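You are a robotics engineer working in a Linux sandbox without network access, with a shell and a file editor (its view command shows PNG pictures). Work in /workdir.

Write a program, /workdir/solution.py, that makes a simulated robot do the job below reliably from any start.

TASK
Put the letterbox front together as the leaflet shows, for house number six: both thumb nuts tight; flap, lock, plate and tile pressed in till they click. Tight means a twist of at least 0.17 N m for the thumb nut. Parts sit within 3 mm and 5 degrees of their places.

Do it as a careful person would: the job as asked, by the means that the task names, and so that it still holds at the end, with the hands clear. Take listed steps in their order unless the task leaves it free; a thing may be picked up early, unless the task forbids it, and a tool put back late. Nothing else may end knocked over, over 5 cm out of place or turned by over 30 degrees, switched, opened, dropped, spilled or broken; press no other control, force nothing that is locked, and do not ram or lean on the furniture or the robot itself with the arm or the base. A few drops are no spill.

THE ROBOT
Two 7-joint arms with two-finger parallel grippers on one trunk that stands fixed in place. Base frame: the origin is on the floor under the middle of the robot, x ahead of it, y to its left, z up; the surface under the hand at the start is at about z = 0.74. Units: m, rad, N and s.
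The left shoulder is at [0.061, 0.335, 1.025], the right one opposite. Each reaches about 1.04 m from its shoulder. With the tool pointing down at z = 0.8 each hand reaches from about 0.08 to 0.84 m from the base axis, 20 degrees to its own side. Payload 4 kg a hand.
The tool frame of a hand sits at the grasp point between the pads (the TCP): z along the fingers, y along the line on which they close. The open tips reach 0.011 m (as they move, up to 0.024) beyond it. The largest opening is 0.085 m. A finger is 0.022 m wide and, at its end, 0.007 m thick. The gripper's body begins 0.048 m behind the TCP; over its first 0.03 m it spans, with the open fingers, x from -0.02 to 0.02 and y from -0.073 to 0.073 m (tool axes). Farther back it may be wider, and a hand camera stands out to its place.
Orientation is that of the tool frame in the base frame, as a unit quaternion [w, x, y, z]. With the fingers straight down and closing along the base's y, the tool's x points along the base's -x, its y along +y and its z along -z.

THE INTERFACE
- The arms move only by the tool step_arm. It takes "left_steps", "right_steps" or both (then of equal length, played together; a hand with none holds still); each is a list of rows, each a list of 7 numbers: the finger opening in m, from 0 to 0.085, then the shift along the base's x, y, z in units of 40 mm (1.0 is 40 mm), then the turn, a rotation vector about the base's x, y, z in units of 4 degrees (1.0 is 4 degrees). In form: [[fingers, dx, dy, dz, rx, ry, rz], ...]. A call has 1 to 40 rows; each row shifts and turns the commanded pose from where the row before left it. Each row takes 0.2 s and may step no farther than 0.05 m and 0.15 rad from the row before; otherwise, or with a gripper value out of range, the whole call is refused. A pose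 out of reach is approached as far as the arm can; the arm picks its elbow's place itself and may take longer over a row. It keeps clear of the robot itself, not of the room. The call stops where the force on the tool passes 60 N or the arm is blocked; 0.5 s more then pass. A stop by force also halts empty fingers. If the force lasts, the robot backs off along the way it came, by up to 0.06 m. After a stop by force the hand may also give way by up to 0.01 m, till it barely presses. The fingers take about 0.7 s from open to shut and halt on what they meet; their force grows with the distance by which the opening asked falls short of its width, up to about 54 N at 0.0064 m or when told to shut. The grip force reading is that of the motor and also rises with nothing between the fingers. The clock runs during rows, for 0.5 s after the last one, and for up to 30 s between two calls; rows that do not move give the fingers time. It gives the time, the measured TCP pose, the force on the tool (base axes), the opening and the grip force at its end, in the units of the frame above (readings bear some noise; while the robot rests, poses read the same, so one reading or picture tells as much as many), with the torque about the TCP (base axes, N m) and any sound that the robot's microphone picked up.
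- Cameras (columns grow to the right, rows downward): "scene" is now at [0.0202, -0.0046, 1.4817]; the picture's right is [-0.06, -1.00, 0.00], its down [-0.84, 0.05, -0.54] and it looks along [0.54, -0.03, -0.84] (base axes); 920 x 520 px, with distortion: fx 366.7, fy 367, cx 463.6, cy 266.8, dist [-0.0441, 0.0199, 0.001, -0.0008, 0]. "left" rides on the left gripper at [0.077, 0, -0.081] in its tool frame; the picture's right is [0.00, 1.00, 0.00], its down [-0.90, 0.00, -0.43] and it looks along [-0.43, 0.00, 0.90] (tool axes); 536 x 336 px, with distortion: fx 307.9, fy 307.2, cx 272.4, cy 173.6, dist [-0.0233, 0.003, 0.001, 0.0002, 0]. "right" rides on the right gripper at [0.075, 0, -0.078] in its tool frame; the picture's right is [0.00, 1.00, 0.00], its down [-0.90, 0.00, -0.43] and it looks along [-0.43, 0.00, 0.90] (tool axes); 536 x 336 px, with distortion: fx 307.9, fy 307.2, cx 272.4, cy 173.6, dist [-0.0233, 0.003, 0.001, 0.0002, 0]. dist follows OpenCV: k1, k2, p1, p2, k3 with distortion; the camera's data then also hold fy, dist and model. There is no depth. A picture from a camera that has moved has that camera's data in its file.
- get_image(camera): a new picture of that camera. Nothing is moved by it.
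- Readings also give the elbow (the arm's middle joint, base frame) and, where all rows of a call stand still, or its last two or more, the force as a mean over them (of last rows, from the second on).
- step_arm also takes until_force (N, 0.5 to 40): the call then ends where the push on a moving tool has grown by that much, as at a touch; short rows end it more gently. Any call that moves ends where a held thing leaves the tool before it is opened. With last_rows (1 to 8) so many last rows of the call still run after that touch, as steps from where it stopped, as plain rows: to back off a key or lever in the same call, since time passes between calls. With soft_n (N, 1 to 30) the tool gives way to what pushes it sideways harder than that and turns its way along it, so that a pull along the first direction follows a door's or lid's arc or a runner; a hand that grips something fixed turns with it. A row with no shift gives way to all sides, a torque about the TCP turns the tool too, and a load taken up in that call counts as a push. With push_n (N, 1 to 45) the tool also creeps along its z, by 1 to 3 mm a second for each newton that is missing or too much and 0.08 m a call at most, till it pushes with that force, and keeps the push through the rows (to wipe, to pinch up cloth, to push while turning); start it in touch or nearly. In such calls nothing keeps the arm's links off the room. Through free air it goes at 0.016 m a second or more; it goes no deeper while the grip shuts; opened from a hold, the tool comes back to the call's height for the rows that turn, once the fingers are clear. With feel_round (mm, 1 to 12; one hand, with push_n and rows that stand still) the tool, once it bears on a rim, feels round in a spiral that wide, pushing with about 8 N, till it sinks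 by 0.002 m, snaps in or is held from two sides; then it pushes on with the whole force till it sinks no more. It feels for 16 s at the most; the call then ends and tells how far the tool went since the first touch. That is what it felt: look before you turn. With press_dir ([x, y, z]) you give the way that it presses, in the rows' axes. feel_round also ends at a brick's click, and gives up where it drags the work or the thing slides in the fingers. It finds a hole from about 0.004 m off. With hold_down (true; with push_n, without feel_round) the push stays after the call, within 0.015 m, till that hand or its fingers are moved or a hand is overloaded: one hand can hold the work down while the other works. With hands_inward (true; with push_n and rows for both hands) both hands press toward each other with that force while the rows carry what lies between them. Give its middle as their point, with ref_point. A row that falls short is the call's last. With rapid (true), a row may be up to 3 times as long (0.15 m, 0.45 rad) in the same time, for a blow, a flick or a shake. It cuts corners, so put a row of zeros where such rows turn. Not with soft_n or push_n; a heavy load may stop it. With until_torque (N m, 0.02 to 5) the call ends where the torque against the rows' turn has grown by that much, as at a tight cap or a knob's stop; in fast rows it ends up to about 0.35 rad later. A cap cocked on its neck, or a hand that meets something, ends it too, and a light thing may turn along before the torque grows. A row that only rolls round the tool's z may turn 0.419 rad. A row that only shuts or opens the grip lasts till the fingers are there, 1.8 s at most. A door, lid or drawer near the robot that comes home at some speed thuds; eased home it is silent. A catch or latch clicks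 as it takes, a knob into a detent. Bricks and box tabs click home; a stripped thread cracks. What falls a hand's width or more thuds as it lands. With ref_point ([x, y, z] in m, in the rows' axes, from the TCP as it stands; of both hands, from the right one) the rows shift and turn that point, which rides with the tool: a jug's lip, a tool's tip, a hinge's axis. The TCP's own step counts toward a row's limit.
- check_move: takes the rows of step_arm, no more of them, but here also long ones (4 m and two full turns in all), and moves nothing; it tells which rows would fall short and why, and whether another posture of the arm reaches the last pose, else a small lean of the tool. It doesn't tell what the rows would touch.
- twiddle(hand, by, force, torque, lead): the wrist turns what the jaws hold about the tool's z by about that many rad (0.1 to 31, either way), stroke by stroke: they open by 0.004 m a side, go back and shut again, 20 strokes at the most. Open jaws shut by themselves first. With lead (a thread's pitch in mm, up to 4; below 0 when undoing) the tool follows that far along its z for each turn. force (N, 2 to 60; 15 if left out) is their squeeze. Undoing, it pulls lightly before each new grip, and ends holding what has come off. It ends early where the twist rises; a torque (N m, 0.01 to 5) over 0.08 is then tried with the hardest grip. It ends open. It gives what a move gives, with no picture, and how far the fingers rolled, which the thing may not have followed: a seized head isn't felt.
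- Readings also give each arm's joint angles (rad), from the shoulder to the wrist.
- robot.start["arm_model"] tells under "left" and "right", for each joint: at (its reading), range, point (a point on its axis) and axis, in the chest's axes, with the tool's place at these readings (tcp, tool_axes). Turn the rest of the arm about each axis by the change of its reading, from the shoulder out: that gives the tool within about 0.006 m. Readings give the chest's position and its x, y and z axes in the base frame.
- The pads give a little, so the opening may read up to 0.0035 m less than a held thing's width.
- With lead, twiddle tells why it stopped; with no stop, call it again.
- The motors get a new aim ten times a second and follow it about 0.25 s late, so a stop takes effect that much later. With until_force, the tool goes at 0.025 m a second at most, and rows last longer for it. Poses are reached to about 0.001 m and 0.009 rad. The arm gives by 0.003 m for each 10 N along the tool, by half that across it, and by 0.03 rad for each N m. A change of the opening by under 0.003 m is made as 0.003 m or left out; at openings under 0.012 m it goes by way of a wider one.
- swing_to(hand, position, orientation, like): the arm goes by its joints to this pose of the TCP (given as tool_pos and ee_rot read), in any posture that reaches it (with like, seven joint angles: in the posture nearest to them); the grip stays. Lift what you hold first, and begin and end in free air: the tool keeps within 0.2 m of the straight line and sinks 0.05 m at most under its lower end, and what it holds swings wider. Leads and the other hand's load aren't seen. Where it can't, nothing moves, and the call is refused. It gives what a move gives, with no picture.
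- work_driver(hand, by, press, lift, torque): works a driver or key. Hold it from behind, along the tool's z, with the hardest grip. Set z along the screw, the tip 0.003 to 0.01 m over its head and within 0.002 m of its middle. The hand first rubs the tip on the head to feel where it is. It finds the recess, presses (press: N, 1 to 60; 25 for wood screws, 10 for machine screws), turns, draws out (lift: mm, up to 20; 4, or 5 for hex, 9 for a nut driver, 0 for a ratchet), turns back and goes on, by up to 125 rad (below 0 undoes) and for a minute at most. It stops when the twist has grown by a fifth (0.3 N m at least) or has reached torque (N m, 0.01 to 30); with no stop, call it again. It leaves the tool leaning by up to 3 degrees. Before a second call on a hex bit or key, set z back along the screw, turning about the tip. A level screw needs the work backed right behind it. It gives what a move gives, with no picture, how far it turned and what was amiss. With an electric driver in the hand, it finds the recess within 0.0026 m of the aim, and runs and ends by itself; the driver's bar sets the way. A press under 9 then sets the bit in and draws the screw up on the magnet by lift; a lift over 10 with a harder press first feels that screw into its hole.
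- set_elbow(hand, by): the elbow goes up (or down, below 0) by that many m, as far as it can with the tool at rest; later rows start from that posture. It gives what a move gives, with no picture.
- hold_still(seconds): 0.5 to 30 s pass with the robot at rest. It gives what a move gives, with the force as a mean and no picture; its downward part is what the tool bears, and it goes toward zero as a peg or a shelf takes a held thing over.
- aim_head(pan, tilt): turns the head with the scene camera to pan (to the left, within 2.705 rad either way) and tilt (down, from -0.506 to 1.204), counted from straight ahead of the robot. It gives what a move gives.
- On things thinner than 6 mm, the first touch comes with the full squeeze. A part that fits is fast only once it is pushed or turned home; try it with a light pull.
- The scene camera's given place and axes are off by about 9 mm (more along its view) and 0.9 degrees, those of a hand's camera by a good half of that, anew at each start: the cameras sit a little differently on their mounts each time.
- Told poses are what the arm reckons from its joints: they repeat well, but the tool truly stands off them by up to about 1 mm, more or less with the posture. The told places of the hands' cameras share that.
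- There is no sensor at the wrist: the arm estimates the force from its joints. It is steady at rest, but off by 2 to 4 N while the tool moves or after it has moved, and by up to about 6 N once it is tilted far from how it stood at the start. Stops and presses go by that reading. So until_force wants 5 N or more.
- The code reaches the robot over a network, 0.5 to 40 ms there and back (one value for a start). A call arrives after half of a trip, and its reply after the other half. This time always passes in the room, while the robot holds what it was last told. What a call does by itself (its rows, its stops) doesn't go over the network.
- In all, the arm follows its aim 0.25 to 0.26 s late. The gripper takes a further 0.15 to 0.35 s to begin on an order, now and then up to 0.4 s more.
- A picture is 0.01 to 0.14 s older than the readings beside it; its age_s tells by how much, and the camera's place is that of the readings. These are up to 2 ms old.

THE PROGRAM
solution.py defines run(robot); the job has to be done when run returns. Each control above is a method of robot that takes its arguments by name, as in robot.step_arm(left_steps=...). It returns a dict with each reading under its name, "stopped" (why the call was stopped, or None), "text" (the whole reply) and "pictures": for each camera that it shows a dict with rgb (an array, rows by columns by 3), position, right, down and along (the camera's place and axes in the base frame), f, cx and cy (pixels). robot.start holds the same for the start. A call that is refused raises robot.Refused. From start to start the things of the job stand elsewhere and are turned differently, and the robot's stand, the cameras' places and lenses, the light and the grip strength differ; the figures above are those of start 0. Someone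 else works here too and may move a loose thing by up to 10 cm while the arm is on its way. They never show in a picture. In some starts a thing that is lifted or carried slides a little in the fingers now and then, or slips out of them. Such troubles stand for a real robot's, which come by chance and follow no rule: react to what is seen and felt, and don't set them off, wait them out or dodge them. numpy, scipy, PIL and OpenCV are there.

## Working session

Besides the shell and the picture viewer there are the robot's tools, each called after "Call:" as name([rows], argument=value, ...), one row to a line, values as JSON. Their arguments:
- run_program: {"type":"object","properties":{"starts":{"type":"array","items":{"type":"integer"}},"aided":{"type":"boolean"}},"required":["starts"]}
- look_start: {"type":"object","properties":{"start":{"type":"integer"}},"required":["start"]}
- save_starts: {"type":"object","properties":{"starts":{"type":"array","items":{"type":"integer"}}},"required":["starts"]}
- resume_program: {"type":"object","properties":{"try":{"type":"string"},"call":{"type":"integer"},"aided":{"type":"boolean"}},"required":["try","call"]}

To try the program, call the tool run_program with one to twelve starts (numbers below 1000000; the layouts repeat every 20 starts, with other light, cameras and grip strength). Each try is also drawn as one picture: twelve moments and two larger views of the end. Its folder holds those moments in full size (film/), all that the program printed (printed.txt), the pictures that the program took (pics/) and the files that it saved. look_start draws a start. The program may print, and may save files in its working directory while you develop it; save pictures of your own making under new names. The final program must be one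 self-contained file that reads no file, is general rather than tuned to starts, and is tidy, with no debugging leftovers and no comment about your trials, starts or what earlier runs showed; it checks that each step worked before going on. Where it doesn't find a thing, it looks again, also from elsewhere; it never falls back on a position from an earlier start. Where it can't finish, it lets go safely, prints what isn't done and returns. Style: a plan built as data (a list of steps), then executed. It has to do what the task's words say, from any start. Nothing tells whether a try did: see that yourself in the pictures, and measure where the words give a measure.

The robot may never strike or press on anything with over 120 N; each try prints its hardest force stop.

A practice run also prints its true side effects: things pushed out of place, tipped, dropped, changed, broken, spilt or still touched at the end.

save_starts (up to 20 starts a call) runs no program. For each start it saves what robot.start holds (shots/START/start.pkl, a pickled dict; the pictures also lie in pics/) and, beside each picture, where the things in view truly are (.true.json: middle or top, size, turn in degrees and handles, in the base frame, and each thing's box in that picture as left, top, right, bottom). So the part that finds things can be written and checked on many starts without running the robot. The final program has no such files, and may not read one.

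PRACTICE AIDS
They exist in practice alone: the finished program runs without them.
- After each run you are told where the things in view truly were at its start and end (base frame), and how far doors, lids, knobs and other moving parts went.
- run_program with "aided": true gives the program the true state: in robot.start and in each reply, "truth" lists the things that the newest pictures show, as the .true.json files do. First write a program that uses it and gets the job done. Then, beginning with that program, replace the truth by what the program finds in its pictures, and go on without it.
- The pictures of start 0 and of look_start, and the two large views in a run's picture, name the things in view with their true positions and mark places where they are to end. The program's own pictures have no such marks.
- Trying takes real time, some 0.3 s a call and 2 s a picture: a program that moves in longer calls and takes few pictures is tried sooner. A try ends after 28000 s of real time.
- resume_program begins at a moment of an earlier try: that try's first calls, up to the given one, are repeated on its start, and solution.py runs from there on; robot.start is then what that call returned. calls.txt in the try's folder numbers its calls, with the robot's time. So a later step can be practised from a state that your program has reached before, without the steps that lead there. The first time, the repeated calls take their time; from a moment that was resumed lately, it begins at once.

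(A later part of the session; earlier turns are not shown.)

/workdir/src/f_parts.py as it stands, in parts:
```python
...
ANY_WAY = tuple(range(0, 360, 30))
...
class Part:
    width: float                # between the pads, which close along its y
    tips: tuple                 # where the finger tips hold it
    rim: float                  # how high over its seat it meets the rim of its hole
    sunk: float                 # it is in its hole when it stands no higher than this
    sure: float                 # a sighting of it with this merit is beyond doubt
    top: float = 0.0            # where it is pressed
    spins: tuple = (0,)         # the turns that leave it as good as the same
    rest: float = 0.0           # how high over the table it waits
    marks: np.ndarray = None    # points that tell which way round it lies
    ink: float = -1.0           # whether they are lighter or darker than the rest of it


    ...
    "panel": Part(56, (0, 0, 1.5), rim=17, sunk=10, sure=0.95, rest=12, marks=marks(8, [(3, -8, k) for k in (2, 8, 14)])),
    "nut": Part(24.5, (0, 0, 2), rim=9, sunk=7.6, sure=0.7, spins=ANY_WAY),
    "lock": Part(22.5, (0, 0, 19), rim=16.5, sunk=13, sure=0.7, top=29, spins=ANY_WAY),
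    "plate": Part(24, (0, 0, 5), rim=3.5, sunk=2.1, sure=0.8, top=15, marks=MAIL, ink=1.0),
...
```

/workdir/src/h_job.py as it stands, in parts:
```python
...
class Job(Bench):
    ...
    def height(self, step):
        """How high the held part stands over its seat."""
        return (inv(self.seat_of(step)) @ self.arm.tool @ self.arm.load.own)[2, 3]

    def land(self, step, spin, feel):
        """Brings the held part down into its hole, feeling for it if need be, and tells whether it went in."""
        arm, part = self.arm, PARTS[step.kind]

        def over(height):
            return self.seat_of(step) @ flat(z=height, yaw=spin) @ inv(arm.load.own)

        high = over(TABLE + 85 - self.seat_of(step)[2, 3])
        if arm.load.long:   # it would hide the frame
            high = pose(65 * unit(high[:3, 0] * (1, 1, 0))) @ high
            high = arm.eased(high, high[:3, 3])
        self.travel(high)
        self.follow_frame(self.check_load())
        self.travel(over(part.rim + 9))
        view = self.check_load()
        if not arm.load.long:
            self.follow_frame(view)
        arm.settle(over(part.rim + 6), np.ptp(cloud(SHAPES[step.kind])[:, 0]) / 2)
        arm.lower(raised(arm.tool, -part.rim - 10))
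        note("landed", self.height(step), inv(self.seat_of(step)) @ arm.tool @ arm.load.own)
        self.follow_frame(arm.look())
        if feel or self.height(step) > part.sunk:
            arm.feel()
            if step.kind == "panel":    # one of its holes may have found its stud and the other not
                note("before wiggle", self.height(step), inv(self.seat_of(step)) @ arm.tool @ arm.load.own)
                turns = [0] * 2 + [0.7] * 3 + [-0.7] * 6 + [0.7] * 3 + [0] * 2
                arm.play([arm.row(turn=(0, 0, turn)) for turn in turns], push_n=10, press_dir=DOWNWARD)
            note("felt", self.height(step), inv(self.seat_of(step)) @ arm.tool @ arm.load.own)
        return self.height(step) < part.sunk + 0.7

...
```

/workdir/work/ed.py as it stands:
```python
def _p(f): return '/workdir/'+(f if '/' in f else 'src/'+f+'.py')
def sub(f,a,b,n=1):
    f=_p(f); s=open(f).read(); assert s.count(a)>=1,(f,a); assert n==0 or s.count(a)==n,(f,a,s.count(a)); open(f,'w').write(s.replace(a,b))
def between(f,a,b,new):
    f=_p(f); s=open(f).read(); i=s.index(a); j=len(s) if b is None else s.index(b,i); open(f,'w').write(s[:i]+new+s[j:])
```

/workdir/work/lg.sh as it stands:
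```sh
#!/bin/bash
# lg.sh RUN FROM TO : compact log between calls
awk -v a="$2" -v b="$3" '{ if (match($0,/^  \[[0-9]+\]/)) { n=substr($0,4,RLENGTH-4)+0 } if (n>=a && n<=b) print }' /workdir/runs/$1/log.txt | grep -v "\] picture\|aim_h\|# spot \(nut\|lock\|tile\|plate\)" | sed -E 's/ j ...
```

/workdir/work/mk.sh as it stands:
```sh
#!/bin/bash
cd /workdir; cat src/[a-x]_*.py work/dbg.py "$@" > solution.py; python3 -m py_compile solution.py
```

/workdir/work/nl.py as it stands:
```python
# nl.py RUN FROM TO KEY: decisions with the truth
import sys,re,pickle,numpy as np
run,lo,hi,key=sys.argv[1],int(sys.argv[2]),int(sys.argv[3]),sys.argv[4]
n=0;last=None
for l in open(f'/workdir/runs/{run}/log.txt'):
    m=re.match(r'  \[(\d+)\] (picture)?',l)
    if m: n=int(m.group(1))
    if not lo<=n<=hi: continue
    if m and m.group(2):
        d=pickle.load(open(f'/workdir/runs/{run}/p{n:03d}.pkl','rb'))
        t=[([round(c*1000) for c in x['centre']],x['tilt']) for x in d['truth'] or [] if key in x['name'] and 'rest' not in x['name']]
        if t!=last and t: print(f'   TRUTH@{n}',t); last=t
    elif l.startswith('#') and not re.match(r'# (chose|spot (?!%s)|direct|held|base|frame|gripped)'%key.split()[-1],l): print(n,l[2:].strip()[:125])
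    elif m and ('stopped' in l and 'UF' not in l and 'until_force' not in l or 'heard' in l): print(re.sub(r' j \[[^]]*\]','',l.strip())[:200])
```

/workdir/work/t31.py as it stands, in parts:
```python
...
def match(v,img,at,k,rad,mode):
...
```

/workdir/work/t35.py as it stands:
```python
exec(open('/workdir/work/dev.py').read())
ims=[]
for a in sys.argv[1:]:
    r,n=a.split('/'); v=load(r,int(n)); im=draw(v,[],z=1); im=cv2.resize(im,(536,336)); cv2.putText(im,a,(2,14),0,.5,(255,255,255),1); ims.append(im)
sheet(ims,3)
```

```bash
cd /workdir; python3 - <<'E'
import re,glob
for f in sorted(glob.glob('/workdir/runs/0[12]*_start*/log.txt')):
    if f.split('/')[3][:3]<'016': continue
    step=None;seq=[]
    for l in open(f):
        if l.startswith('# STEP'):
            if any(s[0]=='f' for s in seq): print(f.split('/')[3],step,' '.join(seq)[:230])
            step=l[7:].strip(); seq=[]
        m=re.match(r'# (landed|felt) ([-\d.]+) \[(\S+) (\S+)',l)
        if m and step in('left nut','right nut','lock'): seq.append(f"{m.group(1)[0]}{float(m.group(2)):.1f}({m.group(3)},{m.group(4)})")
        if step in('left nut','right nut') and l.startswith('# twiddled') and 'stopped' in l: seq.append('T:'+l.split('stopped: ')[1][:22])
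E
```

```text
017_start30 right nut l9.8(0.3,-0.1) f4.7(1.6,0.7) T:the twist at the wrist
018_start47 right nut l9.0(0.6,0.2) f5.4(2.4,-0.8) T:the twist at the wrist
018_start51 left nut l9.5(0.9,0.6) f7.3(-1.4,-1.2) T:the twist at the wrist
018_start66 left nut l8.7(0.3,-0.5) f6.1(-1.2,-4.9) T:the twist at the wrist
019_start44 lock l16.9(-0.0,0.7) f5.5(1.1,0.9)
019_start48 lock l17.0(-0.8,-0.3) f5.6(-2.4,3.7)
020_start56 left nut l10.8(-0.4,-0.1) f10.1(-4.6,9.1) l6.8(-0.1,0.4) T:the twist at the wrist
020_start57 right nut l9.3(-0.3,-0.3) f5.7(0.7,0.8) T:the twist at the wrist
020_start59 right nut l9.0(-0.4,0.1) f5.0(6.1,0.5) T:the twist at the wrist
022_start41 lock l17.2(0.2,0.3) f5.5(-0.6,-0.6)
022_start43 left nut l8.6(-0.1,-0.9) f5.6(-2.3,1.3) T:the twist at the wrist
022_start48 lock l16.7(-0.3,0.2) f5.6(-1.1,3.7)
023_start53 right nut l9.0(0.4,-0.9) f4.9(-1.7,2.3) T:the twist at the wrist
023_start54 left nut l8.7(0.6,0.3) f8.4(1.7,-2.6) l8.5(-0.3,0.5) f8.7(-2.6,-1.3) l8.4(-0.0,-0.1) f8.5(-1.7,-2.5) l6.8(0.4,0.2) T:the twist at the wrist
023_start56 left nut l8.9(-0.4,0.5) f5.4(0.4,-0.5) T:the twist at the wrist
023_start57 left nut l8.6(0.4,-0.7) f1.0(4.4,5.0) T:the grip shut on nothi l8.9(-0.6,0.5) f8.9(2.1,-3.4) l8.9(-1.0,0.1) f8.7(0.4,-3.9) l8.6(-0.2,0.0) f0.4(6.5,-10.5) T:the grip shut on nothi l7.0(-0.5,-0.2) T:the twist at the wrist
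```

```bash
cd /workdir/work; cat > e18.py <<'E'
from ed import *
sub('f_parts','''    top: float = 0.0            # where it is pressed
''','''    astray: float = -9.0        # it has missed its stud when it stands lower than this
    top: float = 0.0            # where it is pressed
''')
sub('f_parts','sure=0.7, spins=ANY_WAY),\n    "lock"','sure=0.7, astray=3, spins=ANY_WAY),\n    "lock"')
sub('h_job','return self.height(step) < part.sunk + 0.7','return part.astray < self.height(step) < part.sunk + 0.7')
E
python3 e18.py; cd ..; bash work/mk.sh
```

```text
(no output)
```

Call:
run_program(starts=[60,61,62,63,64,65,67,68,69,70], aided=true)

```text
start 60: the program ran to its end; ended at 871 s after 338 calls; force stops 0; side effects: none; picture: runs/024_start60/film.png
truly, at the start (base frame, m): letterbox frame middle [0.534, -0.02, 0.757], turned -93.0 degrees; letterbox hatch middle [0.602, 0.293, 0.753], turned -75.0 degrees; face panel middle [0.402, 0.253, 0.756], turned -117.0 degrees; slot flap middle [0.345, -0.045, 0.75], turned -82.0 degrees; thumb nut middle [0.429, -0.189, 0.75], turned -31.0 degrees; thumb nut middle [0.421, -0.267, 0.75], turned -100.0 degrees; lock barrel middle [0.316, -0.252, 0.751], turned -99.0 degrees; mail plate middle [0.722, -0.261, 0.747], turned -40.0 degrees; number tile middle [0.504, -0.238, 0.747], turned -43.0 degrees; letterbox leaflet middle [0.804, 0.112, 0.873], turned -93.0 degrees; panel rest middle [0.402, 0.253, 0.746], turned -117.0 degrees; boxwood sprig middle [0.521, 0.5, 0.815], turned -90.0 degrees; boxwood sprig middle [0.601, 0.5, 0.815], turned -90.0 degrees
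truly, at the end (base frame, m): letterbox frame middle [0.533, -0.019, 0.757], turned -93.0 degrees; letterbox hatch middle [0.511, -0.018, 0.779], turned -93.0 degrees; face panel middle [0.499, -0.016, 0.78], turned -93.0 degrees; slot flap middle [0.591, -0.023, 0.777], turned -93.0 degrees; thumb nut middle [0.494, -0.103, 0.794], turned -43.0 degrees; thumb nut middle [0.504, 0.069, 0.794], turned -95.0 degrees; lock barrel middle [0.491, -0.019, 0.781], turned -94.0 degrees; mail plate middle [0.509, 0.024, 0.788], turned -93.0 degrees; number tile middle [0.496, -0.062, 0.788], turned -93.0 degrees; boxwood sprig middle [0.521, 0.5, 0.815], turned -90.0 degrees; boxwood sprig middle [0.521, 0.58, 0.815], turned -90.0 degrees; pot lid middle [0.395, 0.54, 0.762], turned -90.0 degrees; boxwood sprig middle [0.601, 0.5, 0.815], turned -90.0 degrees; brass pot middle [0.395, 0.69, 0.771], turned -90.0 degrees; boxwood sprig middle [0.601, 0.58, 0.815], turned -90.0 degrees; sprig block middle [0.56, 0.54, 0.76], turned -90.0 degrees

start 61: the program ran to its end; ended at 943 s after 347 calls; force stops 0; side effects: none; picture: runs/024_start61/film.png
truly, at the start (base frame, m): letterbox frame middle [0.496, -0.036, 0.757], turned 69.0 degrees; letterbox hatch middle [0.639, 0.276, 0.753], turned -76.0 degrees; face panel middle [0.441, 0.237, 0.756], turned -80.0 degrees; slot flap middle [0.704, -0.193, 0.75], turned 95.0 degrees; thumb nut middle [0.409, -0.225, 0.75], turned -65.0 degrees; thumb nut middle [0.514, -0.267, 0.75], turned -126.0 degrees; lock barrel middle [0.637, -0.223, 0.751], turned 151.0 degrees; mail plate middle [0.572, -0.341, 0.747], turned -176.0 degrees; number tile middle [0.594, -0.284, 0.747], turned -39.0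 degrees; panel rest middle [0.441, 0.237, 0.746], turned -80.0 degrees; boxwood sprig middle [0.571, 0.45, 0.815], turned -90.0 degrees
truly, at the end (base frame, m): letterbox frame middle [0.495, -0.039, 0.757], turned 69.0 degrees; letterbox hatch middle [0.516, -0.047, 0.779], turned 69.0 degrees; face panel middle [0.528, -0.051, 0.78], turned 69.0 degrees; slot flap middle [0.441, -0.018, 0.777], turned 69.0 degrees; thumb nut middle [0.558, 0.029, 0.794], turned -85.0 degrees; thumb nut middle [0.496, -0.132, 0.794], turned -139.0 degrees; lock barrel middle [0.536, -0.052, 0.781], turned -112.0 degrees; mail plate middle [0.505, -0.086, 0.788], turned 69.0 degrees; number tile middle [0.544, -0.008, 0.788], turned 68.0 degrees; pot lid middle [0.445, 0.49, 0.762], turned -90.0 degrees; boxwood sprig middle [0.571, 0.45, 0.815], turned -90.0 degrees; boxwood sprig middle [0.571, 0.53, 0.815], turned -90.0 degrees; brass pot middle [0.445, 0.64, 0.771], turned -90.0 degrees; boxwood sprig middle [0.651, 0.45, 0.815], turned -90.0 degrees; boxwood sprig middle [0.651, 0.53, 0.815], turned -90.0 degrees; panel rest middle [0.441, 0.238, 0.746], turned -80.0 degrees

start 62: the program ran to its end; ended at 976 s after 366 calls; force stops 0; side effects: none; picture: runs/024_start62/film.png
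truly, at the start (base frame, m): letterbox frame middle [0.441, -0.026, 0.757], turned -91.0 degrees; letterbox hatch middle [0.551, 0.27, 0.753], turned -94.0 degrees; face panel middle [0.404, 0.232, 0.756], turned -91.0 degrees; slot flap middle [0.27, -0.03, 0.75], turned -95.0 degrees; thumb nut middle [0.287, -0.189, 0.75], turned 85.0 degrees; thumb nut middle [0.287, -0.303, 0.75], turned -60.0 degrees; lock barrel middle [0.414, -0.239, 0.751], turned -44.0 degrees; mail plate middle [0.606, -0.304, 0.747], turned 25.0 degrees; number tile middle [0.573, -0.207, 0.747], turned -154.0 degrees; panel rest middle [0.404, 0.232, 0.746], turned -91.0 degrees; letterbox leaflet middle [0.784, 0.032, 0.873], turned -95.0 degrees; boxwood sprig middle [0.551, 0.45, 0.815], turned -90.0 degrees; boxwood sprig middle [0.471, 0.45, 0.815], turned -90.0 degrees; boxwood sprig middle [0.551, 0.53, 0.815], turned -90.0 degrees; boxwood sprig middle [0.471, 0.53, 0.815], turned -90.0 degrees; sprig block middle [0.51, 0.49, 0.76], turned -90.0 degrees
truly, at the end (base frame, m): letterbox frame middle [0.441, -0.026, 0.757], turned -91.0 degrees; letterbox hatch middle [0.419, -0.026, 0.779], turned -91.0 degrees; face panel middle [0.408, -0.026, 0.78], turned -91.0 degrees; slot flap middle [0.499, -0.026, 0.777], turned -91.0 degrees; thumb nut middle [0.408, 0.061, 0.794], turned 99.0 degrees; thumb nut middle [0.406, -0.111, 0.794], turned -48.0 degrees; lock barrel middle [0.399, -0.028, 0.782], turned 91.0 degrees; mail plate middle [0.416, 0.015, 0.788], turned -91.0 degrees; number tile middle [0.407, -0.072, 0.788], turned -91.0 degrees; boxwood sprig middle [0.471, 0.45, 0.815], turned -90.0 degrees; boxwood sprig middle [0.471, 0.53, 0.815], turned -90.0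 degrees; pot lid middle [0.345, 0.49, 0.762], turned -90.0 degrees; boxwood sprig middle [0.551, 0.45, 0.815], turned -90.0 degrees; boxwood sprig middle [0.551, 0.53, 0.815], turned -90.0 degrees; brass pot middle [0.345, 0.64, 0.771], turned -90.0 degrees; sprig block middle [0.51, 0.49, 0.76], turned -90.0 degrees
[39] FAILED flap the left hand did not get there: stopped in row 6 (left hand): the held thing 
[320] FAILED tile the tile is not where it was

start 63: the program ran to its end; ended at 950 s after 385 calls; force stops 1, the hardest at 60 N; side effects: none; picture: runs/024_start63/film.png
truly, at the start (base frame, m): letterbox frame middle [0.54, 0.029, 0.757], turned 180.0 degrees; letterbox hatch middle [0.577, 0.343, 0.753], turned 62.0 degrees; face panel middle [0.372, 0.244, 0.756], turned -90.0 degrees; slot flap middle [0.344, -0.048, 0.75], turned -83.0 degrees; thumb nut middle [0.434, -0.175, 0.75], turned 110.0 degrees; thumb nut middle [0.457, -0.246, 0.75], turned -56.0 degrees; lock barrel middle [0.601, -0.17, 0.751], turned -160.0 degrees; mail plate middle [0.544, -0.179, 0.747], turned -126.0 degrees; number tile middle [0.339, -0.231, 0.747], turned 102.0 degrees; panel rest middle [0.372, 0.244, 0.746], turned -90.0 degrees; boxwood sprig middle [0.521, 0.5, 0.815], turned -90.0 degrees; letterbox leaflet middle [0.816, 0.04, 0.873], turned -89.0 degrees; boxwood sprig middle [0.601, 0.5, 0.815], turned -90.0 degrees
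truly, at the end (base frame, m): letterbox frame middle [0.54, 0.029, 0.757], turned 180.0 degrees; letterbox hatch middle [0.54, 0.052, 0.779], turned 180.0 degrees; face panel middle [0.539, 0.064, 0.78], turned 180.0 degrees; slot flap middle [0.54, -0.029, 0.777], turned 0.0 degrees; thumb nut middle [0.626, 0.063, 0.794], turned 92.0 degrees; thumb nut middle [0.454, 0.064, 0.794], turned -39.0 degrees; lock barrel middle [0.537, 0.072, 0.781], turned 180.0 degrees; mail plate middle [0.58, 0.056, 0.788], turned 180.0 degrees; number tile middle [0.493, 0.064, 0.788], turned 180.0 degrees; boxwood sprig middle [0.521, 0.5, 0.815], turned -90.0 degrees; boxwood sprig middle [0.521, 0.58, 0.815], turned -90.0 degrees; pot lid middle [0.395, 0.54, 0.762], turned -90.0 degrees; boxwood sprig middle [0.601, 0.5, 0.815], turned -90.0 degrees; brass pot middle [0.395, 0.69, 0.771], turned -90.0 degrees; boxwood sprig middle [0.601, 0.58, 0.815], turned -90.0 degrees; panel rest middle [0.372, 0.244, 0.746], turned -90.0 degrees
[289] FAILED plate the plate is not where it was

start 64: the program ran to its end; ended at 1118 s after 406 calls; force stops 0; side effects: none; picture: runs/024_start64/film.png
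truly, at the start (base frame, m): letterbox frame middle [0.477, 0.067, 0.757], turned -90.0 degrees; letterbox hatch middle [0.671, 0.408, 0.753], turned 14.0 degrees; face panel middle [0.395, 0.349, 0.756], turned -93.0 degrees; slot flap middle [0.326, 0.007, 0.75], turned -89.0 degrees; thumb nut middle [0.408, -0.111, 0.75], turned -101.0 degrees; thumb nut middle [0.536, -0.165, 0.75], turned -6.0 degrees; lock barrel middle [0.359, -0.242, 0.751], turned -135.0 degrees; mail plate middle [0.635, -0.026, 0.747], turned -147.0 degrees; number tile middle [0.538, -0.103, 0.747], turned -15.0 degrees; panel rest middle [0.395, 0.349, 0.746], turned -93.0 degrees; boxwood sprig middle [0.521, 0.55, 0.815], turned -90.0 degrees; boxwood sprig middle [0.601, 0.55, 0.815], turned -90.0 degrees; boxwood sprig middle [0.521, 0.63, 0.815], turned -90.0 degrees; letterbox leaflet middle [0.814, 0.096, 0.873], turned -93.0 degrees; boxwood sprig middle [0.601, 0.63, 0.815], turned -90.0 degrees; sprig block middle [0.56, 0.59, 0.76], turned -90.0 degrees
truly, at the end (base frame, m): letterbox frame middle [0.474, 0.069, 0.757], turned -90.0 degrees; letterbox hatch middle [0.451, 0.07, 0.779], turned -90.0 degrees; face panel middle [0.439, 0.07, 0.78], turned -90.0 degrees; slot flap middle [0.532, 0.069, 0.777], turned -90.0 degrees; thumb nut middle [0.439, -0.016, 0.794], turned -90.0 degrees; thumb nut middle [0.439, 0.156, 0.794], turned -4.0 degrees; lock barrel middle [0.431, 0.067, 0.781], turned -90.0 degrees; mail plate middle [0.447, 0.111, 0.788], turned -90.0 degrees; number tile middle [0.439, 0.024, 0.788], turned -90.0 degrees; boxwood sprig middle [0.521, 0.55, 0.815], turned -90.0 degrees; pot lid middle [0.395, 0.59, 0.762], turned -90.0 degrees;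 boxwood sprig middle [0.521, 0.63, 0.815], turned -90.0 degrees; panel rest middle [0.395, 0.349, 0.746], turned -93.0 degrees; boxwood sprig middle [0.601, 0.55, 0.815], turned -90.0 degrees; boxwood sprig middle [0.601, 0.63, 0.815], turned -90.0 degrees; brass pot middle [0.395, 0.74, 0.771], turned -90.0 degrees
[79] FAILED hatch the left hand did not get there: stopped in row 5 (left hand): the held thing
[106] FAILED hatch the left hand did not get there: stopped in row 8 (left hand): the held thing
[206] FAILED left nut the nut is not where it was

start 65: the program ran to its end; ended at 900 s after 336 calls; force stops 0; side effects: none; picture: runs/024_start65/film.png
truly, at the start (base frame, m): letterbox frame middle [0.441, 0.085, 0.757], turned -89.0 degrees; letterbox hatch middle [0.505, 0.366, 0.753], turned -93.0 degrees; face panel middle [0.336, 0.366, 0.756], turned -70.0 degrees; slot flap middle [0.27, 0.061, 0.75], turned -93.0 degrees; thumb nut middle [0.455, -0.103, 0.75], turned -31.0 degrees; thumb nut middle [0.416, -0.203, 0.75], turned -102.0 degrees; lock barrel middle [0.503, -0.163, 0.751], turned 20.0 degrees; mail plate middle [0.552, -0.153, 0.747], turned 73.0 degrees; number tile middle [0.615, -0.183, 0.747], turned -168.0 degrees; letterbox leaflet middle [0.699, 0.151, 0.873], turned -95.0 degrees; panel rest middle [0.336, 0.366, 0.746], turned -70.0 degrees; boxwood sprig middle [0.471, 0.55, 0.815], turned -90.0 degrees; boxwood sprig middle [0.551, 0.55, 0.815], turned -90.0 degrees
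truly, at the end (base frame, m): letterbox frame middle [0.441, 0.088, 0.757], turned -88.0 degrees; letterbox hatch middle [0.418, 0.087, 0.779], turned -88.0 degrees; face panel middle [0.406, 0.086, 0.78], turned -88.0 degrees; slot flap middle [0.499, 0.089, 0.777], turned -88.0 degrees; thumb nut middle [0.404, 0.173, 0.794], turned -29.0 degrees; thumb nut middle [0.409, 0.001, 0.794], turned -87.0 degrees; lock barrel middle [0.398, 0.083, 0.782], turned -89.0 degrees; mail plate middle [0.412, 0.128, 0.788], turned -88.0 degrees; number tile middle [0.407, 0.04, 0.788], turned -88.0 degrees; boxwood sprig middle [0.471, 0.55, 0.815], turned -90.0 degrees; boxwood sprig middle [0.471, 0.63, 0.815], turned -90.0 degrees; pot lid middle [0.345, 0.59, 0.762], turned -90.0 degrees; boxwood sprig middle [0.551, 0.55, 0.815], turned -90.0 degrees; panel rest middle [0.336, 0.366, 0.746], turned -70.0 degrees; boxwood sprig middle [0.551, 0.63, 0.815], turned -90.0 degrees; sprig block middle [0.51, 0.59, 0.76], turned -90.0 degrees

start 67: the program ran to its end; ended at 926 s after 350 calls; force stops 0; side effects: none; picture: runs/024_start67/film.png
truly, at the start (base frame, m): letterbox frame middle [0.408, -0.046, 0.757], turned -91.0 degrees; letterbox hatch middle [0.525, 0.207, 0.753], turned 87.0 degrees; face panel middle [0.307, 0.212, 0.756], turned -103.0 degrees; slot flap middle [0.275, -0.065, 0.75], turned 94.0 degrees; thumb nut middle [0.218, -0.147, 0.75], turned -85.0 degrees; thumb nut middle [0.235, -0.22, 0.75], turned -81.0 degrees; lock barrel middle [0.465, -0.33, 0.751], turned 130.0 degrees; mail plate middle [0.601, -0.256, 0.747], turned 161.0 degrees; number tile middle [0.427, -0.262, 0.747], turned 5.0 degrees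; letterbox leaflet middle [0.727, 0.06, 0.873], turned -92.0 degrees; panel rest middle [0.307, 0.212, 0.746], turned -103.0 degrees; boxwood sprig middle [0.501, 0.45, 0.815], turned -90.0 degrees
truly, at the end (base frame, m): letterbox frame middle [0.402, -0.047, 0.757], turned -90.0 degrees; letterbox hatch middle [0.38, -0.047, 0.779], turned -90.0 degrees; face panel middle [0.368, -0.046, 0.78], turned -90.0 degrees; slot flap middle [0.46, -0.047, 0.777], turned 90.0 degrees; thumb nut middle [0.368, -0.133, 0.794], turned -69.0 degrees; thumb nut middle [0.369, 0.039, 0.794], turned -67.0 degrees; lock barrel middle [0.36, -0.05, 0.782], turned 90.0 degrees; mail plate middle [0.377, -0.005, 0.788], turned -90.0 degrees; number tile middle [0.368, -0.092, 0.788], turned -91.0 degrees; boxwood sprig middle [0.421, 0.45, 0.815], turned -90.0 degrees; boxwood sprig middle [0.421, 0.53, 0.815], turned -90.0 degrees; boxwood sprig middle [0.501, 0.45, 0.815], turned -90.0 degrees; boxwood sprig middle [0.501, 0.53, 0.815], turned -90.0 degrees; pot lid middle [0.295, 0.49, 0.762], turned -90.0 degrees; brass pot middle [0.295, 0.64, 0.771], turned -90.0 degrees; sprig block middle [0.46, 0.49, 0.76], turned -90.0 degrees
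[179] FAILED right nut the nut is not where it was

start 68: the program ran to its end; ended at 2720 s after 1455 calls; force stops 0; side effects: lb mail on the floor; lb lock on the floor; picture: runs/024_start68/film.png
truly, at the start (base frame, m): letterbox frame middle [0.493, -0.052, 0.757], turned -179.0 degrees; letterbox hatch middle [0.539, 0.249, 0.753], turned -91.0 degrees; face panel middle [0.341, 0.166, 0.756], turned -67.0 degrees; slot flap middle [0.285, -0.146, 0.75], turned -81.0 degrees; thumb nut middle [0.471, -0.338, 0.75], turned 4.0 degrees; thumb nut middle [0.262, -0.293, 0.75], turned -89.0 degrees; lock barrel middle [0.552, -0.245, 0.751], turned -159.0 degrees; mail plate middle [0.494, -0.228, 0.747], turned 88.0 degrees; number tile middle [0.372, -0.251, 0.747], turned -64.0 degrees; panel rest middle [0.341, 0.166, 0.746], turned -67.0 degrees; boxwood sprig middle [0.471, 0.4, 0.815], turned -90.0 degrees; boxwood sprig middle [0.551, 0.4, 0.815], turned -90.0 degrees; letterbox leaflet middle [0.778, -0.02, 0.873], turned -82.0 degrees
truly, at the end (base frame, m): letterbox frame middle [0.577, -0.104, 0.757], turned -119.0 degrees; letterbox hatch middle [0.558, -0.094, 0.779], turned -119.0 degrees; face panel middle [0.548, -0.088, 0.78], turned -119.0 degrees; slot flap middle [0.628, -0.133, 0.777], turned 61.0 degrees; thumb nut middle [0.506, -0.163, 0.794], turned 21.0 degrees; thumb nut middle [0.589, -0.013, 0.794], turned -20.0 degrees; lock barrel middle [0.525, -1.013, 0.011], turned 164.0 degrees; mail plate middle [0.911, -1.166, 0.007], turned -128.0 degrees; number tile middle [0.345, -0.214, 0.747], turned -71.0 degrees; boxwood sprig middle [0.471, 0.48, 0.815], turned -90.0 degrees; boxwood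 sprig middle [0.471, 0.4, 0.815], turned -90.0 degrees; pot lid middle [0.345, 0.44, 0.762], turned -90.0 degrees; brass pot middle [0.345, 0.59, 0.771], turned -90.0 degrees; boxwood sprig middle [0.551, 0.48, 0.815], turned -90.0 degrees; boxwood sprig middle [0.551, 0.4, 0.815], turned -90.0 degrees; round planter middle [0.505, 0.59, 0.789], turned -90.0 degrees
[150] FAILED left nut the frame is not where it was 
[195] FAILED right nut the right nut is not on its stud 
[296] FAILED right nut the right nut is not on its stud 
[350] FAILED right nut the nut is not where it was 
[446] FAILED right nut the nut is not where it was 
[503] FAILED right nut the nut is not where it was 
[582] FAILED right nut the nut is not where it was 
[705] FAILED right nut no nut is to be seen 
[848] FAILED right nut the right nut is not on its stud 
[900] FAILED right nut the nut slipped out of the fingers 
[939] FAILED right nut the nut is not where it was 
[1016] FAILED lock the lock is not where it was 
[1056] FAILED lock no lock is to be seen 
[1097] FAILED lock no lock is to be seen 
[1138] FAILED lock no lock is to be seen 
[1179] FAILED lock no lock is to be seen 
[1213] FAILED lock no lock is to be seen 
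[1253] FAILED lock no lock is to be seen 
[1290] FAILED lock no lock is to be seen 
[1329] FAILED lock no lock is to be seen 
[1369] FAILED lock no lock is to be seen 
[1409] FAILED lock no lock is to be seen 
[1452] FAILED lock no lock is to be seen 
Not done: lock, plate, tile (no lock is to be seen).

start 69: the program ran to its end; ended at 931 s after 359 calls; force stops 0; side effects: none; picture: runs/024_start69/film.png
truly, at the start (base frame, m): letterbox frame middle [0.407, 0.086, 0.757], turned 91.0 degrees; letterbox hatch middle [0.523, 0.396, 0.753], turned -88.0 degrees; face panel middle [0.405, 0.34, 0.756], turned -94.0 degrees; slot flap middle [0.236, -0.081, 0.75], turned -87.0 degrees; thumb nut middle [0.365, -0.083, 0.75], turned -72.0 degrees; thumb nut middle [0.308, -0.158, 0.75], turned -85.0 degrees; lock barrel middle [0.339, -0.248, 0.751], turned 56.0 degrees; mail plate middle [0.394, -0.153, 0.747], turned 102.0 degrees; number tile middle [0.521, -0.178, 0.747], turned 67.0 degrees; letterbox leaflet middle [0.732, -0.011, 0.873], turned -93.0 degrees; panel rest middle [0.405, 0.34, 0.746], turned -94.0 degrees; boxwood sprig middle [0.501, 0.55, 0.815], turned -90.0 degrees; boxwood sprig middle [0.421, 0.55, 0.815], turned -90.0 degrees
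truly, at the end (base frame, m): letterbox frame middle [0.402, 0.082, 0.757], turned 89.0 degrees; letterbox hatch middle [0.424, 0.082, 0.779], turned 89.0 degrees; face panel middle [0.436, 0.082, 0.78], turned 90.0 degrees; slot flap middle [0.344, 0.082, 0.777], turned -91.0 degrees; thumb nut middle [0.437, 0.168, 0.794], turned -61.0 degrees; thumb nut middle [0.435, -0.004, 0.794], turned -85.0 degrees; lock barrel middle [0.444, 0.085, 0.781], turned 90.0 degrees; mail plate middle [0.428, 0.041, 0.788], turned 90.0 degrees; number tile middle [0.436, 0.128, 0.788], turned 90.0 degrees; boxwood sprig middle [0.421, 0.55, 0.815], turned -90.0 degrees; boxwood sprig middle [0.421, 0.63, 0.815], turned -90.0 degrees; boxwood sprig middle [0.501, 0.55, 0.815], turned -90.0 degrees; pot lid middle [0.295, 0.59, 0.762], turned -90.0 degrees; boxwood sprig middle [0.501, 0.63, 0.815], turned -90.0 degrees; sprig block middle [0.46, 0.59, 0.76], turned -90.0 degrees; panel rest middle [0.404, 0.34, 0.746], turned -94.0 degrees
[164] FAILED right nut the nut is not where it was

start 70: the program ran to its end; ended at 1332 s after 481 calls; force stops 0; side effects: none; picture: runs/024_start70/film.png
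truly, at the start (base frame, m): letterbox frame middle [0.485, -0.031, 0.757], turned -94.0 degrees; letterbox hatch middle [0.589, 0.249, 0.753], turned -68.0 degrees; face panel middle [0.439, 0.277, 0.756], turned -91.0 degrees; slot flap middle [0.323, -0.045, 0.75], turned -94.0 degrees; thumb nut middle [0.499, -0.296, 0.75], turned 3.0 degrees; thumb nut middle [0.416, -0.299, 0.75], turned -105.0 degrees; lock barrel middle [0.355, -0.28, 0.751], turned -114.0 degrees; mail plate middle [0.661, 0.018, 0.747], turned -144.0 degrees; number tile middle [0.433, -0.243, 0.747], turned 170.0 degrees; panel rest middle [0.439, 0.277, 0.746], turned -91.0 degrees; letterbox leaflet middle [0.816, 0.053, 0.873], turned -88.0 degrees
truly, at the end (base frame, m): letterbox frame middle [0.486, -0.035, 0.757], turned -96.0 degrees; letterbox hatch middle [0.464, -0.033, 0.779], turned -96.0 degrees; face panel middle [0.453, -0.032, 0.78], turned -96.0 degrees; slot flap middle [0.544, -0.041, 0.777], turned -96.0 degrees; thumb nut middle [0.444, -0.118, 0.794], turned 14.0 degrees; thumb nut middle [0.461, 0.054, 0.794], turned -66.0 degrees; lock barrel middle [0.362, -0.194, 0.751], turned 179.0 degrees; mail plate middle [0.661, 0.018, 0.747], turned -144.0 degrees; number tile middle [0.433, -0.243, 0.747], turned 170.0 degrees; boxwood sprig middle [0.521, 0.45, 0.815], turned -90.0 degrees; boxwood sprig middle [0.521, 0.53, 0.815], turned -90.0 degrees; pot lid middle [0.395, 0.49, 0.762], turned -90.0 degrees; brass pot middle [0.395, 0.64, 0.771], turned -90.0 degrees; boxwood sprig middle [0.601, 0.45, 0.815], turned -90.0 degrees; boxwood sprig middle [0.601, 0.53, 0.815], turned -90.0 degrees; sprig block middle [0.56, 0.49, 0.76], turned -90.0 degrees
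[219] FAILED lock the frame is not where it was 
[254] FAILED lock the frame is not where it was 
[287] FAILED lock the right hand did not get there: stopped in row 8 (right hand): the held thin
[309] FAILED lock the lock is not where it was 
[330] FAILED lock the lock is not where it was 
[351] FAILED lock the lock is not where it was 
[372] FAILED lock the lock is not where it was 
[393] FAILED lock the lock is not where it was 
[414] FAILED lock the lock is not where it was 
[435] FAILED lock the lock is not where it was 
[456] FAILED lock the lock is not where it was 
[477] FAILED lock the lock is not where it was 
Not done: lock, plate, tile (the lock is not where it was).
```

```bash
cd /workdir; python3 work/nl.py 024_start70 205 335 lock | cut -c1-170; bash work/lg.sh 024_start70 210 220 170;  bash work/lg.sh 024_start70 248 255 170
```

```text
   TRUTH@205 [([355, -280, 751], 77), ([560, 490, 760], 0)]
208 sight lock [351.6 -286.6 740.0 0.0 -0.0 -113.6] 0.83 24
211 sight lock [348.1 -281.3 740.0 0.0 0.0 -113.4] 0.77 8
   TRUTH@216 [([350, -277, 751], 77), ([560, 490, 760], 0)]
   TRUTH@219 [([445, -43, 843], 1)]
219 FAILED lock the frame is not where it was
   TRUTH@231 [([351, -278, 751], 77), ([560, 490, 760], 0)]
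   TRUTH@234 [([351, -278, 751], 77)]
234 spot lock [352.0 -279.0 740.0 0.0 0.0 45.0] 0.92 False
237 reseat [0.1 0.7 1.3 0.4 -0.2 0.1] 0.95
237 panel in frame [0.2 -34.0 35.0 0.0 0.0 0.1]
   TRUTH@240 [([351, -278, 751], 77), ([560, 490, 760], 0)]
240 recognise lock 0 [349.9 -285.9 740.0 -0.0 -0.0 -115.2] False 0.82 [347.3 -289.8 740.0 0.0 0.0 45.0] 2
243 recognise lock 0 [350.2 -286.0 740.0 -0.0 -0.0 -114.9] False 0.82 [349.9 -285.9 740.0 -0.0 -0.0 -115.2] 1
246 sight lock [344.3 -279.9 740.0 -0.0 0.0 -115.1] 0.70 8
   TRUTH@251 [([346, -277, 751], 77), ([560, 490, 760], 0)]
   TRUTH@254 [([447, -44, 843], 2)]
254 FAILED lock the frame is not where it was
   TRUTH@266 [([346, -276, 751], 77), ([560, 490, 760], 0)]
   TRUTH@269 [([346, -276, 751], 77)]
269 spot lock [355.0 -273.0 740.0 0.0 0.0 45.0] 0.89 False
272 reseat [0.1 0.5 1.1 0.3 -0.2 0.1] 0.94
272 panel in frame [0.1 -34.0 35.0 0.0 0.0 0.1]
   TRUTH@275 [([346, -276, 751], 77), ([560, 490, 760], 0)]
275 recognise lock 0 [344.7 -283.6 740.0 0.0 -0.0 -114.5] False 0.83 [350.0 -283.8 740.0 0.0 0.0 45.0] 2
278 recognise lock 0 [345.4 -283.8 740.0 -0.0 -0.0 -114.2] False 0.84 [344.7 -283.6 740.0 0.0 -0.0 -114.5] 1
281 sight lock [339.3 -277.8 740.0 -0.0 0.0 -115.6] 0.69 8
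   TRUTH@285 [([341, -275, 750], 78), ([560, 490, 760], 0)]
[287] 893.7 step_ r  [361.5 -229.8 843.6 15.1 40.3 84.0] F [-1.4, -0.6, 0.8] w 0.0 ['stopped in row 8 (right hand): the held thing left the tool; the commanded pose is no
287 FAILED lock the right hand did not get there: stopped in row 8 (right hand): the held thing left the tool; the commanded pose
   TRUTH@294 [([362, -194, 751], 77), ([560, 490, 760], 0)]
   TRUTH@297 [([362, -194, 751], 77)]
297 spot lock [364.0 -186.0 740.0 0.0 0.0 80.0] 0.86 False
300 reseat [0.1 0.6 1.2 0.4 -0.2 0.1] 0.93
300 panel in frame [0.2 -34.0 35.0 0.0 0.0 0.1]
   TRUTH@303 [([362, -194, 751], 77), ([560, 490, 760], 0)]
303 recognise lock 0 [360.3 -203.6 740.0 -0.0 0.0 79.4] False 0.88 [359.3 -197.0 740.0 0.0 0.0 80.0] 2
306 recognise lock 0 [359.2 -203.2 740.0 0.0 0.0 81.4] False 0.87 [360.3 -203.6 740.0 -0.0 0.0 79.4] 1
309 sight lock [362.6 -202.0 740.0 0.0 0.0 81.9] 0.25 8
309 FAILED lock the lock is not where it was
   TRUTH@318 [([362, -194, 751], 77)]
318 spot lock [364.0 -186.0 740.0 0.0 0.0 75.0] 0.87 False
321 reseat [0.0 0.6 1.2 0.3 -0.3 0.1] 0.93
321 panel in frame [0.2 -34.0 35.0 0.0 0.0 0.1]
   TRUTH@324 [([362, -194, 751], 77), ([560, 490, 760], 0)]
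324 recognise lock 0 [360.5 -203.6 740.0 -0.0 0.0 79.7] False 0.95 [359.1 -196.8 740.0 0.0 0.0 75.0] 2
327 recognise lock 0 [358.7 -203.0 740.0 0.0 0.0 80.5] False 0.89 [360.5 -203.6 740.0 -0.0 0.0 79.7] 1
330 sight lock [363.8 -200.7 740.0 0.0 -0.0 81.2] 0.19 8
330 FAILED lock the lock is not where it was
[210] 745.1 r  [361.0 -267.1 794.6 -0.1 45.0 66.3] F [0.4, -2.3, 1.3] w 36.0 
# sight lock [348.1 -281.3 740.0 0.0 0.0 -113.4] 0.77 8
[212] 746.2 r  [356.9 -261.8 788.1 -0.0 45.0 66.4] F [-1.2, -1.7, 1.5] w 36.0 
[213] 748.5 r UF [356.6 -262.3 767.0 0.1 44.7 66.8] F [-0.4, -0.3, 0.8] w 36.0 
[214] 749.5 r  [356.5 -262.0 766.2 0.1 44.9 66.8] F [-0.6, -2.5, 0.1] w 36.0 
[215] 750.8 r  [356.5 -262.0 766.2 0.1 44.9 66.8] F [-0.6, -2.4, 0.1] w 22.7 
# gripped lock [348.0 -280.9 740.0 -0.0 -0.0 -113.2] 0.30 offset [-1.3 0.2 0.1 0.1 -0.1 0.0]
[217] 752.0 r  [356.9 -261.6 796.4 0.1 44.9 66.8] F [-0.9, -1.4, 0.0] w 22.7 
[218] 759.8 r  [445.7 -32.0 863.2 0.2 -32.1 -95.9] F [-2.8, -2.1, 2.1] w 22.7 
# base [488.7 -42.1 739.8 -0.0 0.0 -96.6] 0.39
# FAILED lock the frame is not where it was 
[220] 760.7 r  [445.8 -32.0 863.2 0.2 -32.1 -95.9] F [-2.7, -2.1, 2.0] w 22.7 
[248] 818.0 r UF [353.6 -261.1 766.7 0.0 44.8 64.7] F [0.2, -0.7, 1.2] w 36.4 
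[249] 819.0 r  [353.4 -260.5 765.7 -0.3 45.3 64.7] F [-0.1, -1.7, 1.9] w 36.4 
[250] 820.3 r  [353.5 -260.5 765.8 -0.3 45.3 64.7] F [0.0, -1.9, 2.2] w 23.0 
# gripped lock [344.8 -279.5 740.0 -0.0 -0.0 -115.3] 0.21 offset [-1.5 0.3 0.6 -0.2 0.3 0.0]
[252] 821.5 r  [352.9 -260.5 795.8 -0.3 45.3 64.7] F [0.1, -0.2, -2.4] w 23.0 
[253] 829.5 r  [448.8 -33.4 863.4 -0.1 -31.6 -95.7] F [-2.5, -3.4, 1.2] w 23.0 
# base [488.2 -41.8 739.9 -0.0 0.0 -96.7] 0.35
# FAILED lock the frame is not where it was 
[255] 830.4 r  [448.8 -33.4 863.4 -0.1 -31.6 -95.7] F [-2.4, -3.3, 1.2] w 23.0 
```

```bash
cd /workdir; bash work/lg.sh 024_start68 128 197 200
```

```text
[128] 256.0 l  [263.3 -294.8 787.6 0.0 0.3 60.1] F [0.1, -0.3, 0.0] w 38.8 
[129] 258.3 l UF [263.9 -294.9 766.0 -0.2 -0.4 60.3] F [1.3, 0.2, 1.7] w 38.8 
[130] 259.2 l  [262.9 -295.1 766.4 0.2 -0.1 59.8] F [0.7, -0.5, -0.4] w 38.8 
[131] 260.5 l  [262.9 -295.2 766.4 0.2 -0.1 59.8] F [0.8, -0.7, -0.4] w 24.8 
# gripped nut [263.5 -294.9 740.0 0.0 -0.0 -0.3] 0.65 offset [0.6 1.0 -0.3 -0.2 -0.2 -0.0]
[133] 261.6 l  [263.1 -295.0 796.0 0.3 -0.0 59.8] F [0.6, 1.2, -1.4] w 24.8 
[134] 267.4 l  [580.8 -17.4 851.9 0.1 0.1 89.6] F [-0.4, -1.4, 0.6] w 24.8 
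# base [496.1 -49.3 740.0 -0.0 0.0 179.2] 0.99
[136] 269.7 l  [581.5 -16.2 827.7 0.1 0.1 89.6] F [1.5, -0.2, 0.1] w 24.8 
# base [496.0 -49.6 740.0 0.0 -0.0 179.2] 1.00
[138] 270.7 l  [581.7 -16.8 825.2 0.1 -0.4 89.6] F [0.8, 1.0, 0.5] w 24.8 
[139] 271.6 l  [581.8 -16.8 825.5 0.1 -0.4 89.6] F [0.9, 1.0, 0.5] w 24.8 
[140] 272.5 l  [582.0 -16.9 824.3 0.6 0.1 89.6] F [2.2, -0.4, -0.2] w 24.8 
[141] 274.1 l UF [582.4 -17.2 816.5 0.6 0.1 89.6] F [1.9, -0.6, 1.9] w 24.8 ["stopped in row 6 (left hand): touch
# landed 7.11 [-0.6 0.5 7.1 0.0 0.4 -150.0]
# base [495.9 -49.4 740.0 -0.0 0.0 179.2] 1.00
[143] 336.3 twidd l {'by': 20.0, 'force': 20, 'torque': 0.28, 'lead': 1.0} [582.0 -16.6 813.2 0.8 0.1 -40.4] F [0.7, -0.1, 0.6] w 37.6 ['fingers rolled: 14.835', 'strokes: 6']
# twiddled ['fingers rolled: 14.835'] 30.20
[144] 396.5 twidd l {'by': 20.0, 'force': 20, 'torque': 0.28, 'lead': 1.0} [582.5 -16.7 810.3 0.3 -0.4 -40.1] F [0.8, -0.2, 0.4] w 37.6 ['fingers rolled: 12.566', 'strokes: 5']
# twiddled ['fingers rolled: 12.566'] 27.30
[145] 460.8 twidd l {'by': 20.0, 'force': 20, 'torque': 0.28, 'lead': 1.0} [577.7 -9.2 816.7 0.5 -0.1 109.7] F [0.9, -0.1, 0.4] w 37.6 ['heard: thud, thud, thud, thud', 'fingers rolled: 9.652', 'strok
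# twiddled ['fingers rolled: 9.652', 'stopped: the twist at the wrist rose to the torque asked for'] 33.70
[146] 461.5 l  [577.7 -9.2 816.7 0.5 -0.1 109.7] F [0.9, 0.0, 0.4] w 37.6 
[147] 462.8 l  [577.1 -9.1 861.2 0.4 0.2 109.8] F [1.0, 0.1, 1.0] w 37.6 
# chose left 1.73 [(-54, 672, 77)]
[149] 465.9 l  [582.4 -50.9 893.5 -0.2 -0.0 89.8] F [0.9, 0.4, -1.5] w 85.2 
# base [496.5 -43.9 740.0 -0.0 -0.0 176.4] 0.13
# FAILED left nut the frame is not where it was 
[151] 466.7 l  [582.4 -50.9 893.6 -0.2 -0.0 89.8] F [0.9, 0.3, -1.5] w 85.2 
[152] 473.0 l  [299.3 480.1 1079.7 0.1 0.2 -90.2] F [1.3, -0.8, -0.5] w 85.2 
[153] 475.6 swing l  [300.0 480.0 1079.8 0.1 0.2 -90.2] F [0.4, 0.0, 1.4] w 85.2 
# spot frame [550.0 -102.0 740.0 0.0 0.0 -120.0] 0.75
# chose right 2.18 [(-80, 609, 70)]
[157] 484.5 r  [595.2 -137.2 930.4 -0.1 0.2 120.0] F [0.9, -0.3, 0.7] w 85.2 
# frame [571.1 -107.4 739.7 -0.0 -0.0 -120.2] 0.65
# chose right 1.51 [(-81, 602, 70)]
[160] 490.6 r  [588.4 -137.3 930.2 -0.1 0.2 120.0] F [2.2, 0.0, 0.6] w 85.2 
# frame [571.3 -107.2 739.7 -0.0 -0.0 -120.2] 0.65
# reseat [-0.9 -9.8 5.9 -0.4 -0.9 0.7] 0.52
# panel in frame [-1.8 -46.2 35.0 0.0 0.0 0.6]
# chose right 1.62 [(-88, 638, 71)]
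[163] 493.4 r  [602.4 -46.4 892.9 0.2 -0.4 119.8] F [0.8, -1.1, 0.0] w 85.2 
# base [571.6 -107.2 740.0 0.0 -0.0 -120.2] 0.71
# confirm left nut [-0.2 -1.2 0.0 0.0 -0.0 0.0] 0.42 1.20 0.01 None
# STEP right nut
[165] 498.6 r  [299.3 -479.6 1079.9 -0.1 -0.1 89.8] F [1.4, -0.6, 0.8] w 85.2 
[166] 499.3 swing r  [300.4 -479.7 1079.8 -0.1 -0.1 90.0] F [1.7, -1.2, 0.9] w 85.2 
# chose right 1.75 [(-56, 458, 46)]
[170] 503.8 r  [493.4 -365.4 864.2 -0.1 -0.1 119.9] F [0.2, -0.8, 0.5] w 85.2 
# sight nut [470.2 -337.7 740.0 -0.0 0.0 0.0] 0.94 24
# direct 4.23 False 0
# chose right 4.23 [(-60, 417, 32), (-60, 412, 28), (-51, 492, 49), (-51, 481, 42)]
[173] 506.9 r  [470.1 -338.1 794.0 0.1 0.3 120.2] F [1.2, -1.0, -0.1] w 38.4 
# sight nut [470.1 -337.0 740.0 -0.0 0.0 0.1] 0.62 8
[175] 507.9 r  [469.4 -336.6 788.2 -0.1 -0.1 120.2] F [0.9, -1.3, 0.5] w 38.4 
[176] 510.2 r UF [470.9 -338.1 765.8 -0.0 -0.2 119.7] F [1.0, -1.8, 0.9] w 38.4 
[177] 511.1 r  [470.9 -336.7 766.0 -0.0 -0.2 119.7] F [0.9, -1.4, 1.4] w 38.4 
[178] 512.0 r  [469.8 -337.5 765.8 0.2 0.3 120.2] F [1.6, -0.1, 1.1] w 38.4 
[179] 512.9 r  [469.9 -337.5 765.8 -0.1 -0.2 120.2] F [1.3, -0.8, 0.8] w 38.4 
[180] 514.0 r  [469.8 -337.5 765.8 -0.0 -0.2 120.2] F [1.3, -0.6, 0.8] w 24.8 
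# gripped nut [469.8 -337.8 740.0 0.0 0.0 0.1] 0.65 offset [0.4 -1.0 0.1 -0.1 -0.3 -0.0]
[182] 515.1 r  [470.5 -337.3 796.0 -0.1 -0.2 120.2] F [2.2, -1.2, -1.1] w 24.8 
[183] 518.7 r  [499.1 -164.4 850.7 0.2 -0.1 149.9] F [0.8, -1.5, -0.4] w 24.8 
# base [567.9 -104.5 740.0 -0.0 0.0 -120.2] 1.00
[185] 521.0 r  [495.3 -162.1 826.8 -0.2 -0.3 150.3] F [0.8, -1.4, -0.6] w 24.8 
# base [571.1 -106.2 740.0 0.0 -0.0 -120.2] 0.89
[187] 522.0 r  [497.2 -163.6 824.3 -0.2 -0.3 150.3] F [0.7, -1.3, -0.3] w 24.8 
[188] 522.9 r  [497.7 -163.4 824.1 0.1 -0.1 150.0] F [-0.3, -1.4, -0.4] w 24.8 
[189] 523.8 r  [498.0 -163.2 824.3 0.1 -0.1 150.0] F [-0.4, -1.5, -0.2] w 24.8 
[190] 524.9 r UF [499.1 -163.1 822.9 0.1 -0.1 150.0] F [0.3, -0.6, 1.4] w 24.8 ["stopped in row 3 (right hand): touch
# landed 14.13 [-0.9 0.1 14.1 -0.2 0.1 149.8]
# base [571.1 -106.5 739.9 0.0 0.0 -120.2] 0.90
[192] 529.4 r {'push_n': 12, 'feel_round': 3, 'press_dir': [0, 0, -1]} [501.5 -164.5 814.8 -0.1 -0.7 150.3] F [0.3, -2.1, 1.7] w 24.4 ['the right tool went since the first touch: [0.0027, -0.0017, -0.
# felt 6.02 [-1.1 2.5 6.0 0.5 0.3 150.1]
[193] 551.9 twidd r {'by': 20.0, 'force': 20, 'torque': 0.28, 'lead': 1.0} [492.7 -159.3 814.1 -0.7 -0.4 170.0] F [-0.1, -1.2, 0.8] w 5.6 ['fingers rolled: 2.793', 'strokes: 2', 'stopped: the grip shu
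# twiddled ['fingers rolled: 2.793', 'stopped: the grip shut on nothing'] 31.10
[194] 553.0 r  [492.7 -159.3 814.1 -0.7 -0.4 170.0] F [-0.1, -1.4, -0.2] w 36.8 
[195] 554.3 r  [492.7 -159.0 858.9 -0.7 -0.3 170.0] F [0.2, -1.2, 0.0] w 36.8 
# FAILED right nut the right nut is not on its stud 
[196] 555.4 r  [492.7 -159.0 858.9 -0.7 -0.3 170.0] F [0.3, -1.2, 0.2] w 46.8 
[197] 556.5 r  [493.1 -159.3 918.7 -0.7 -0.3 170.0] F [0.4, -1.0, 0.8] w 46.8 
```

```bash
cd /workdir; grep -n "^  \[14[345]\]" runs/024_start68/log.txt | cut -c1-520; ls runs/024_start68/film; sed -n 140,147p runs/024_start68/calls.txt | cut -c1-200; python3 work/t35.py 024_start68/142 024_start68/150 024_start68/158 024_start68/164 024_start68/124 024_start68/155
```

```text
211:  [143] 336.3 twidd l {'by': 20.0, 'force': 20, 'torque': 0.28, 'lead': 1.0} [582.0 -16.6 813.2 0.8 0.1 -40.4] F [0.7, -0.1, 0.6] w 37.6 j [0.3 1.1 -0.8 1.1 0.7 1.2 2.9] ['fingers rolled: 14.835', 'strokes: 6']
213:  [144] 396.5 twidd l {'by': 20.0, 'force': 20, 'torque': 0.28, 'lead': 1.0} [582.5 -16.7 810.3 0.3 -0.4 -40.1] F [0.8, -0.2, 0.4] w 37.6 j [0.3 1.1 -0.7 1.1 0.7 1.2 2.9] ['fingers rolled: 12.566', 'strokes: 5']
215:  [145] 460.8 twidd l {'by': 20.0, 'force': 20, 'torque': 0.28, 'lead': 1.0} [577.7 -9.2 816.7 0.5 -0.1 109.7] F [0.9, -0.1, 0.4] w 37.6 j [0.5 1.0 -0.2 1.1 0.2 1.1 0.5] ['heard: thud, thud, thud, thud', 'fingers rolled: 9.652', 'strokes: 6', 'stopped: the twist at the wrist rose to the torque asked for']
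00_0s.png
01_96s.png
02_165s.png
03_461s.png
04_818s.png
05_1025s.png
06_1354s.png
07_1602s.png
08_1980s.png
09_2395s.png
10_2520s.png
11_2720s.png
140 272.5 s step_arm
141 274.1 s step_arm
142 274.1 s get_image
143 336.3 s twiddle
144 396.5 s twiddle
145 460.8 s twiddle
146 461.5 s step_arm
147 462.8 s step_armTraceback (most recent call last):
  File "/workdir/work/t35.py", line 4, in <module>
    r,n=a.split('/'); v=load(r,int(n)); im=draw(v,[],z=1); im=cv2.resize(im,(536,336)); cv2.putText(im,a,(2,14),0,.5,(255,255,255),1); ims.append(im)
                        ~~~~^^^^^^^^^^
  File "<string>", line 8, in load
IndexError: list index out of range
```

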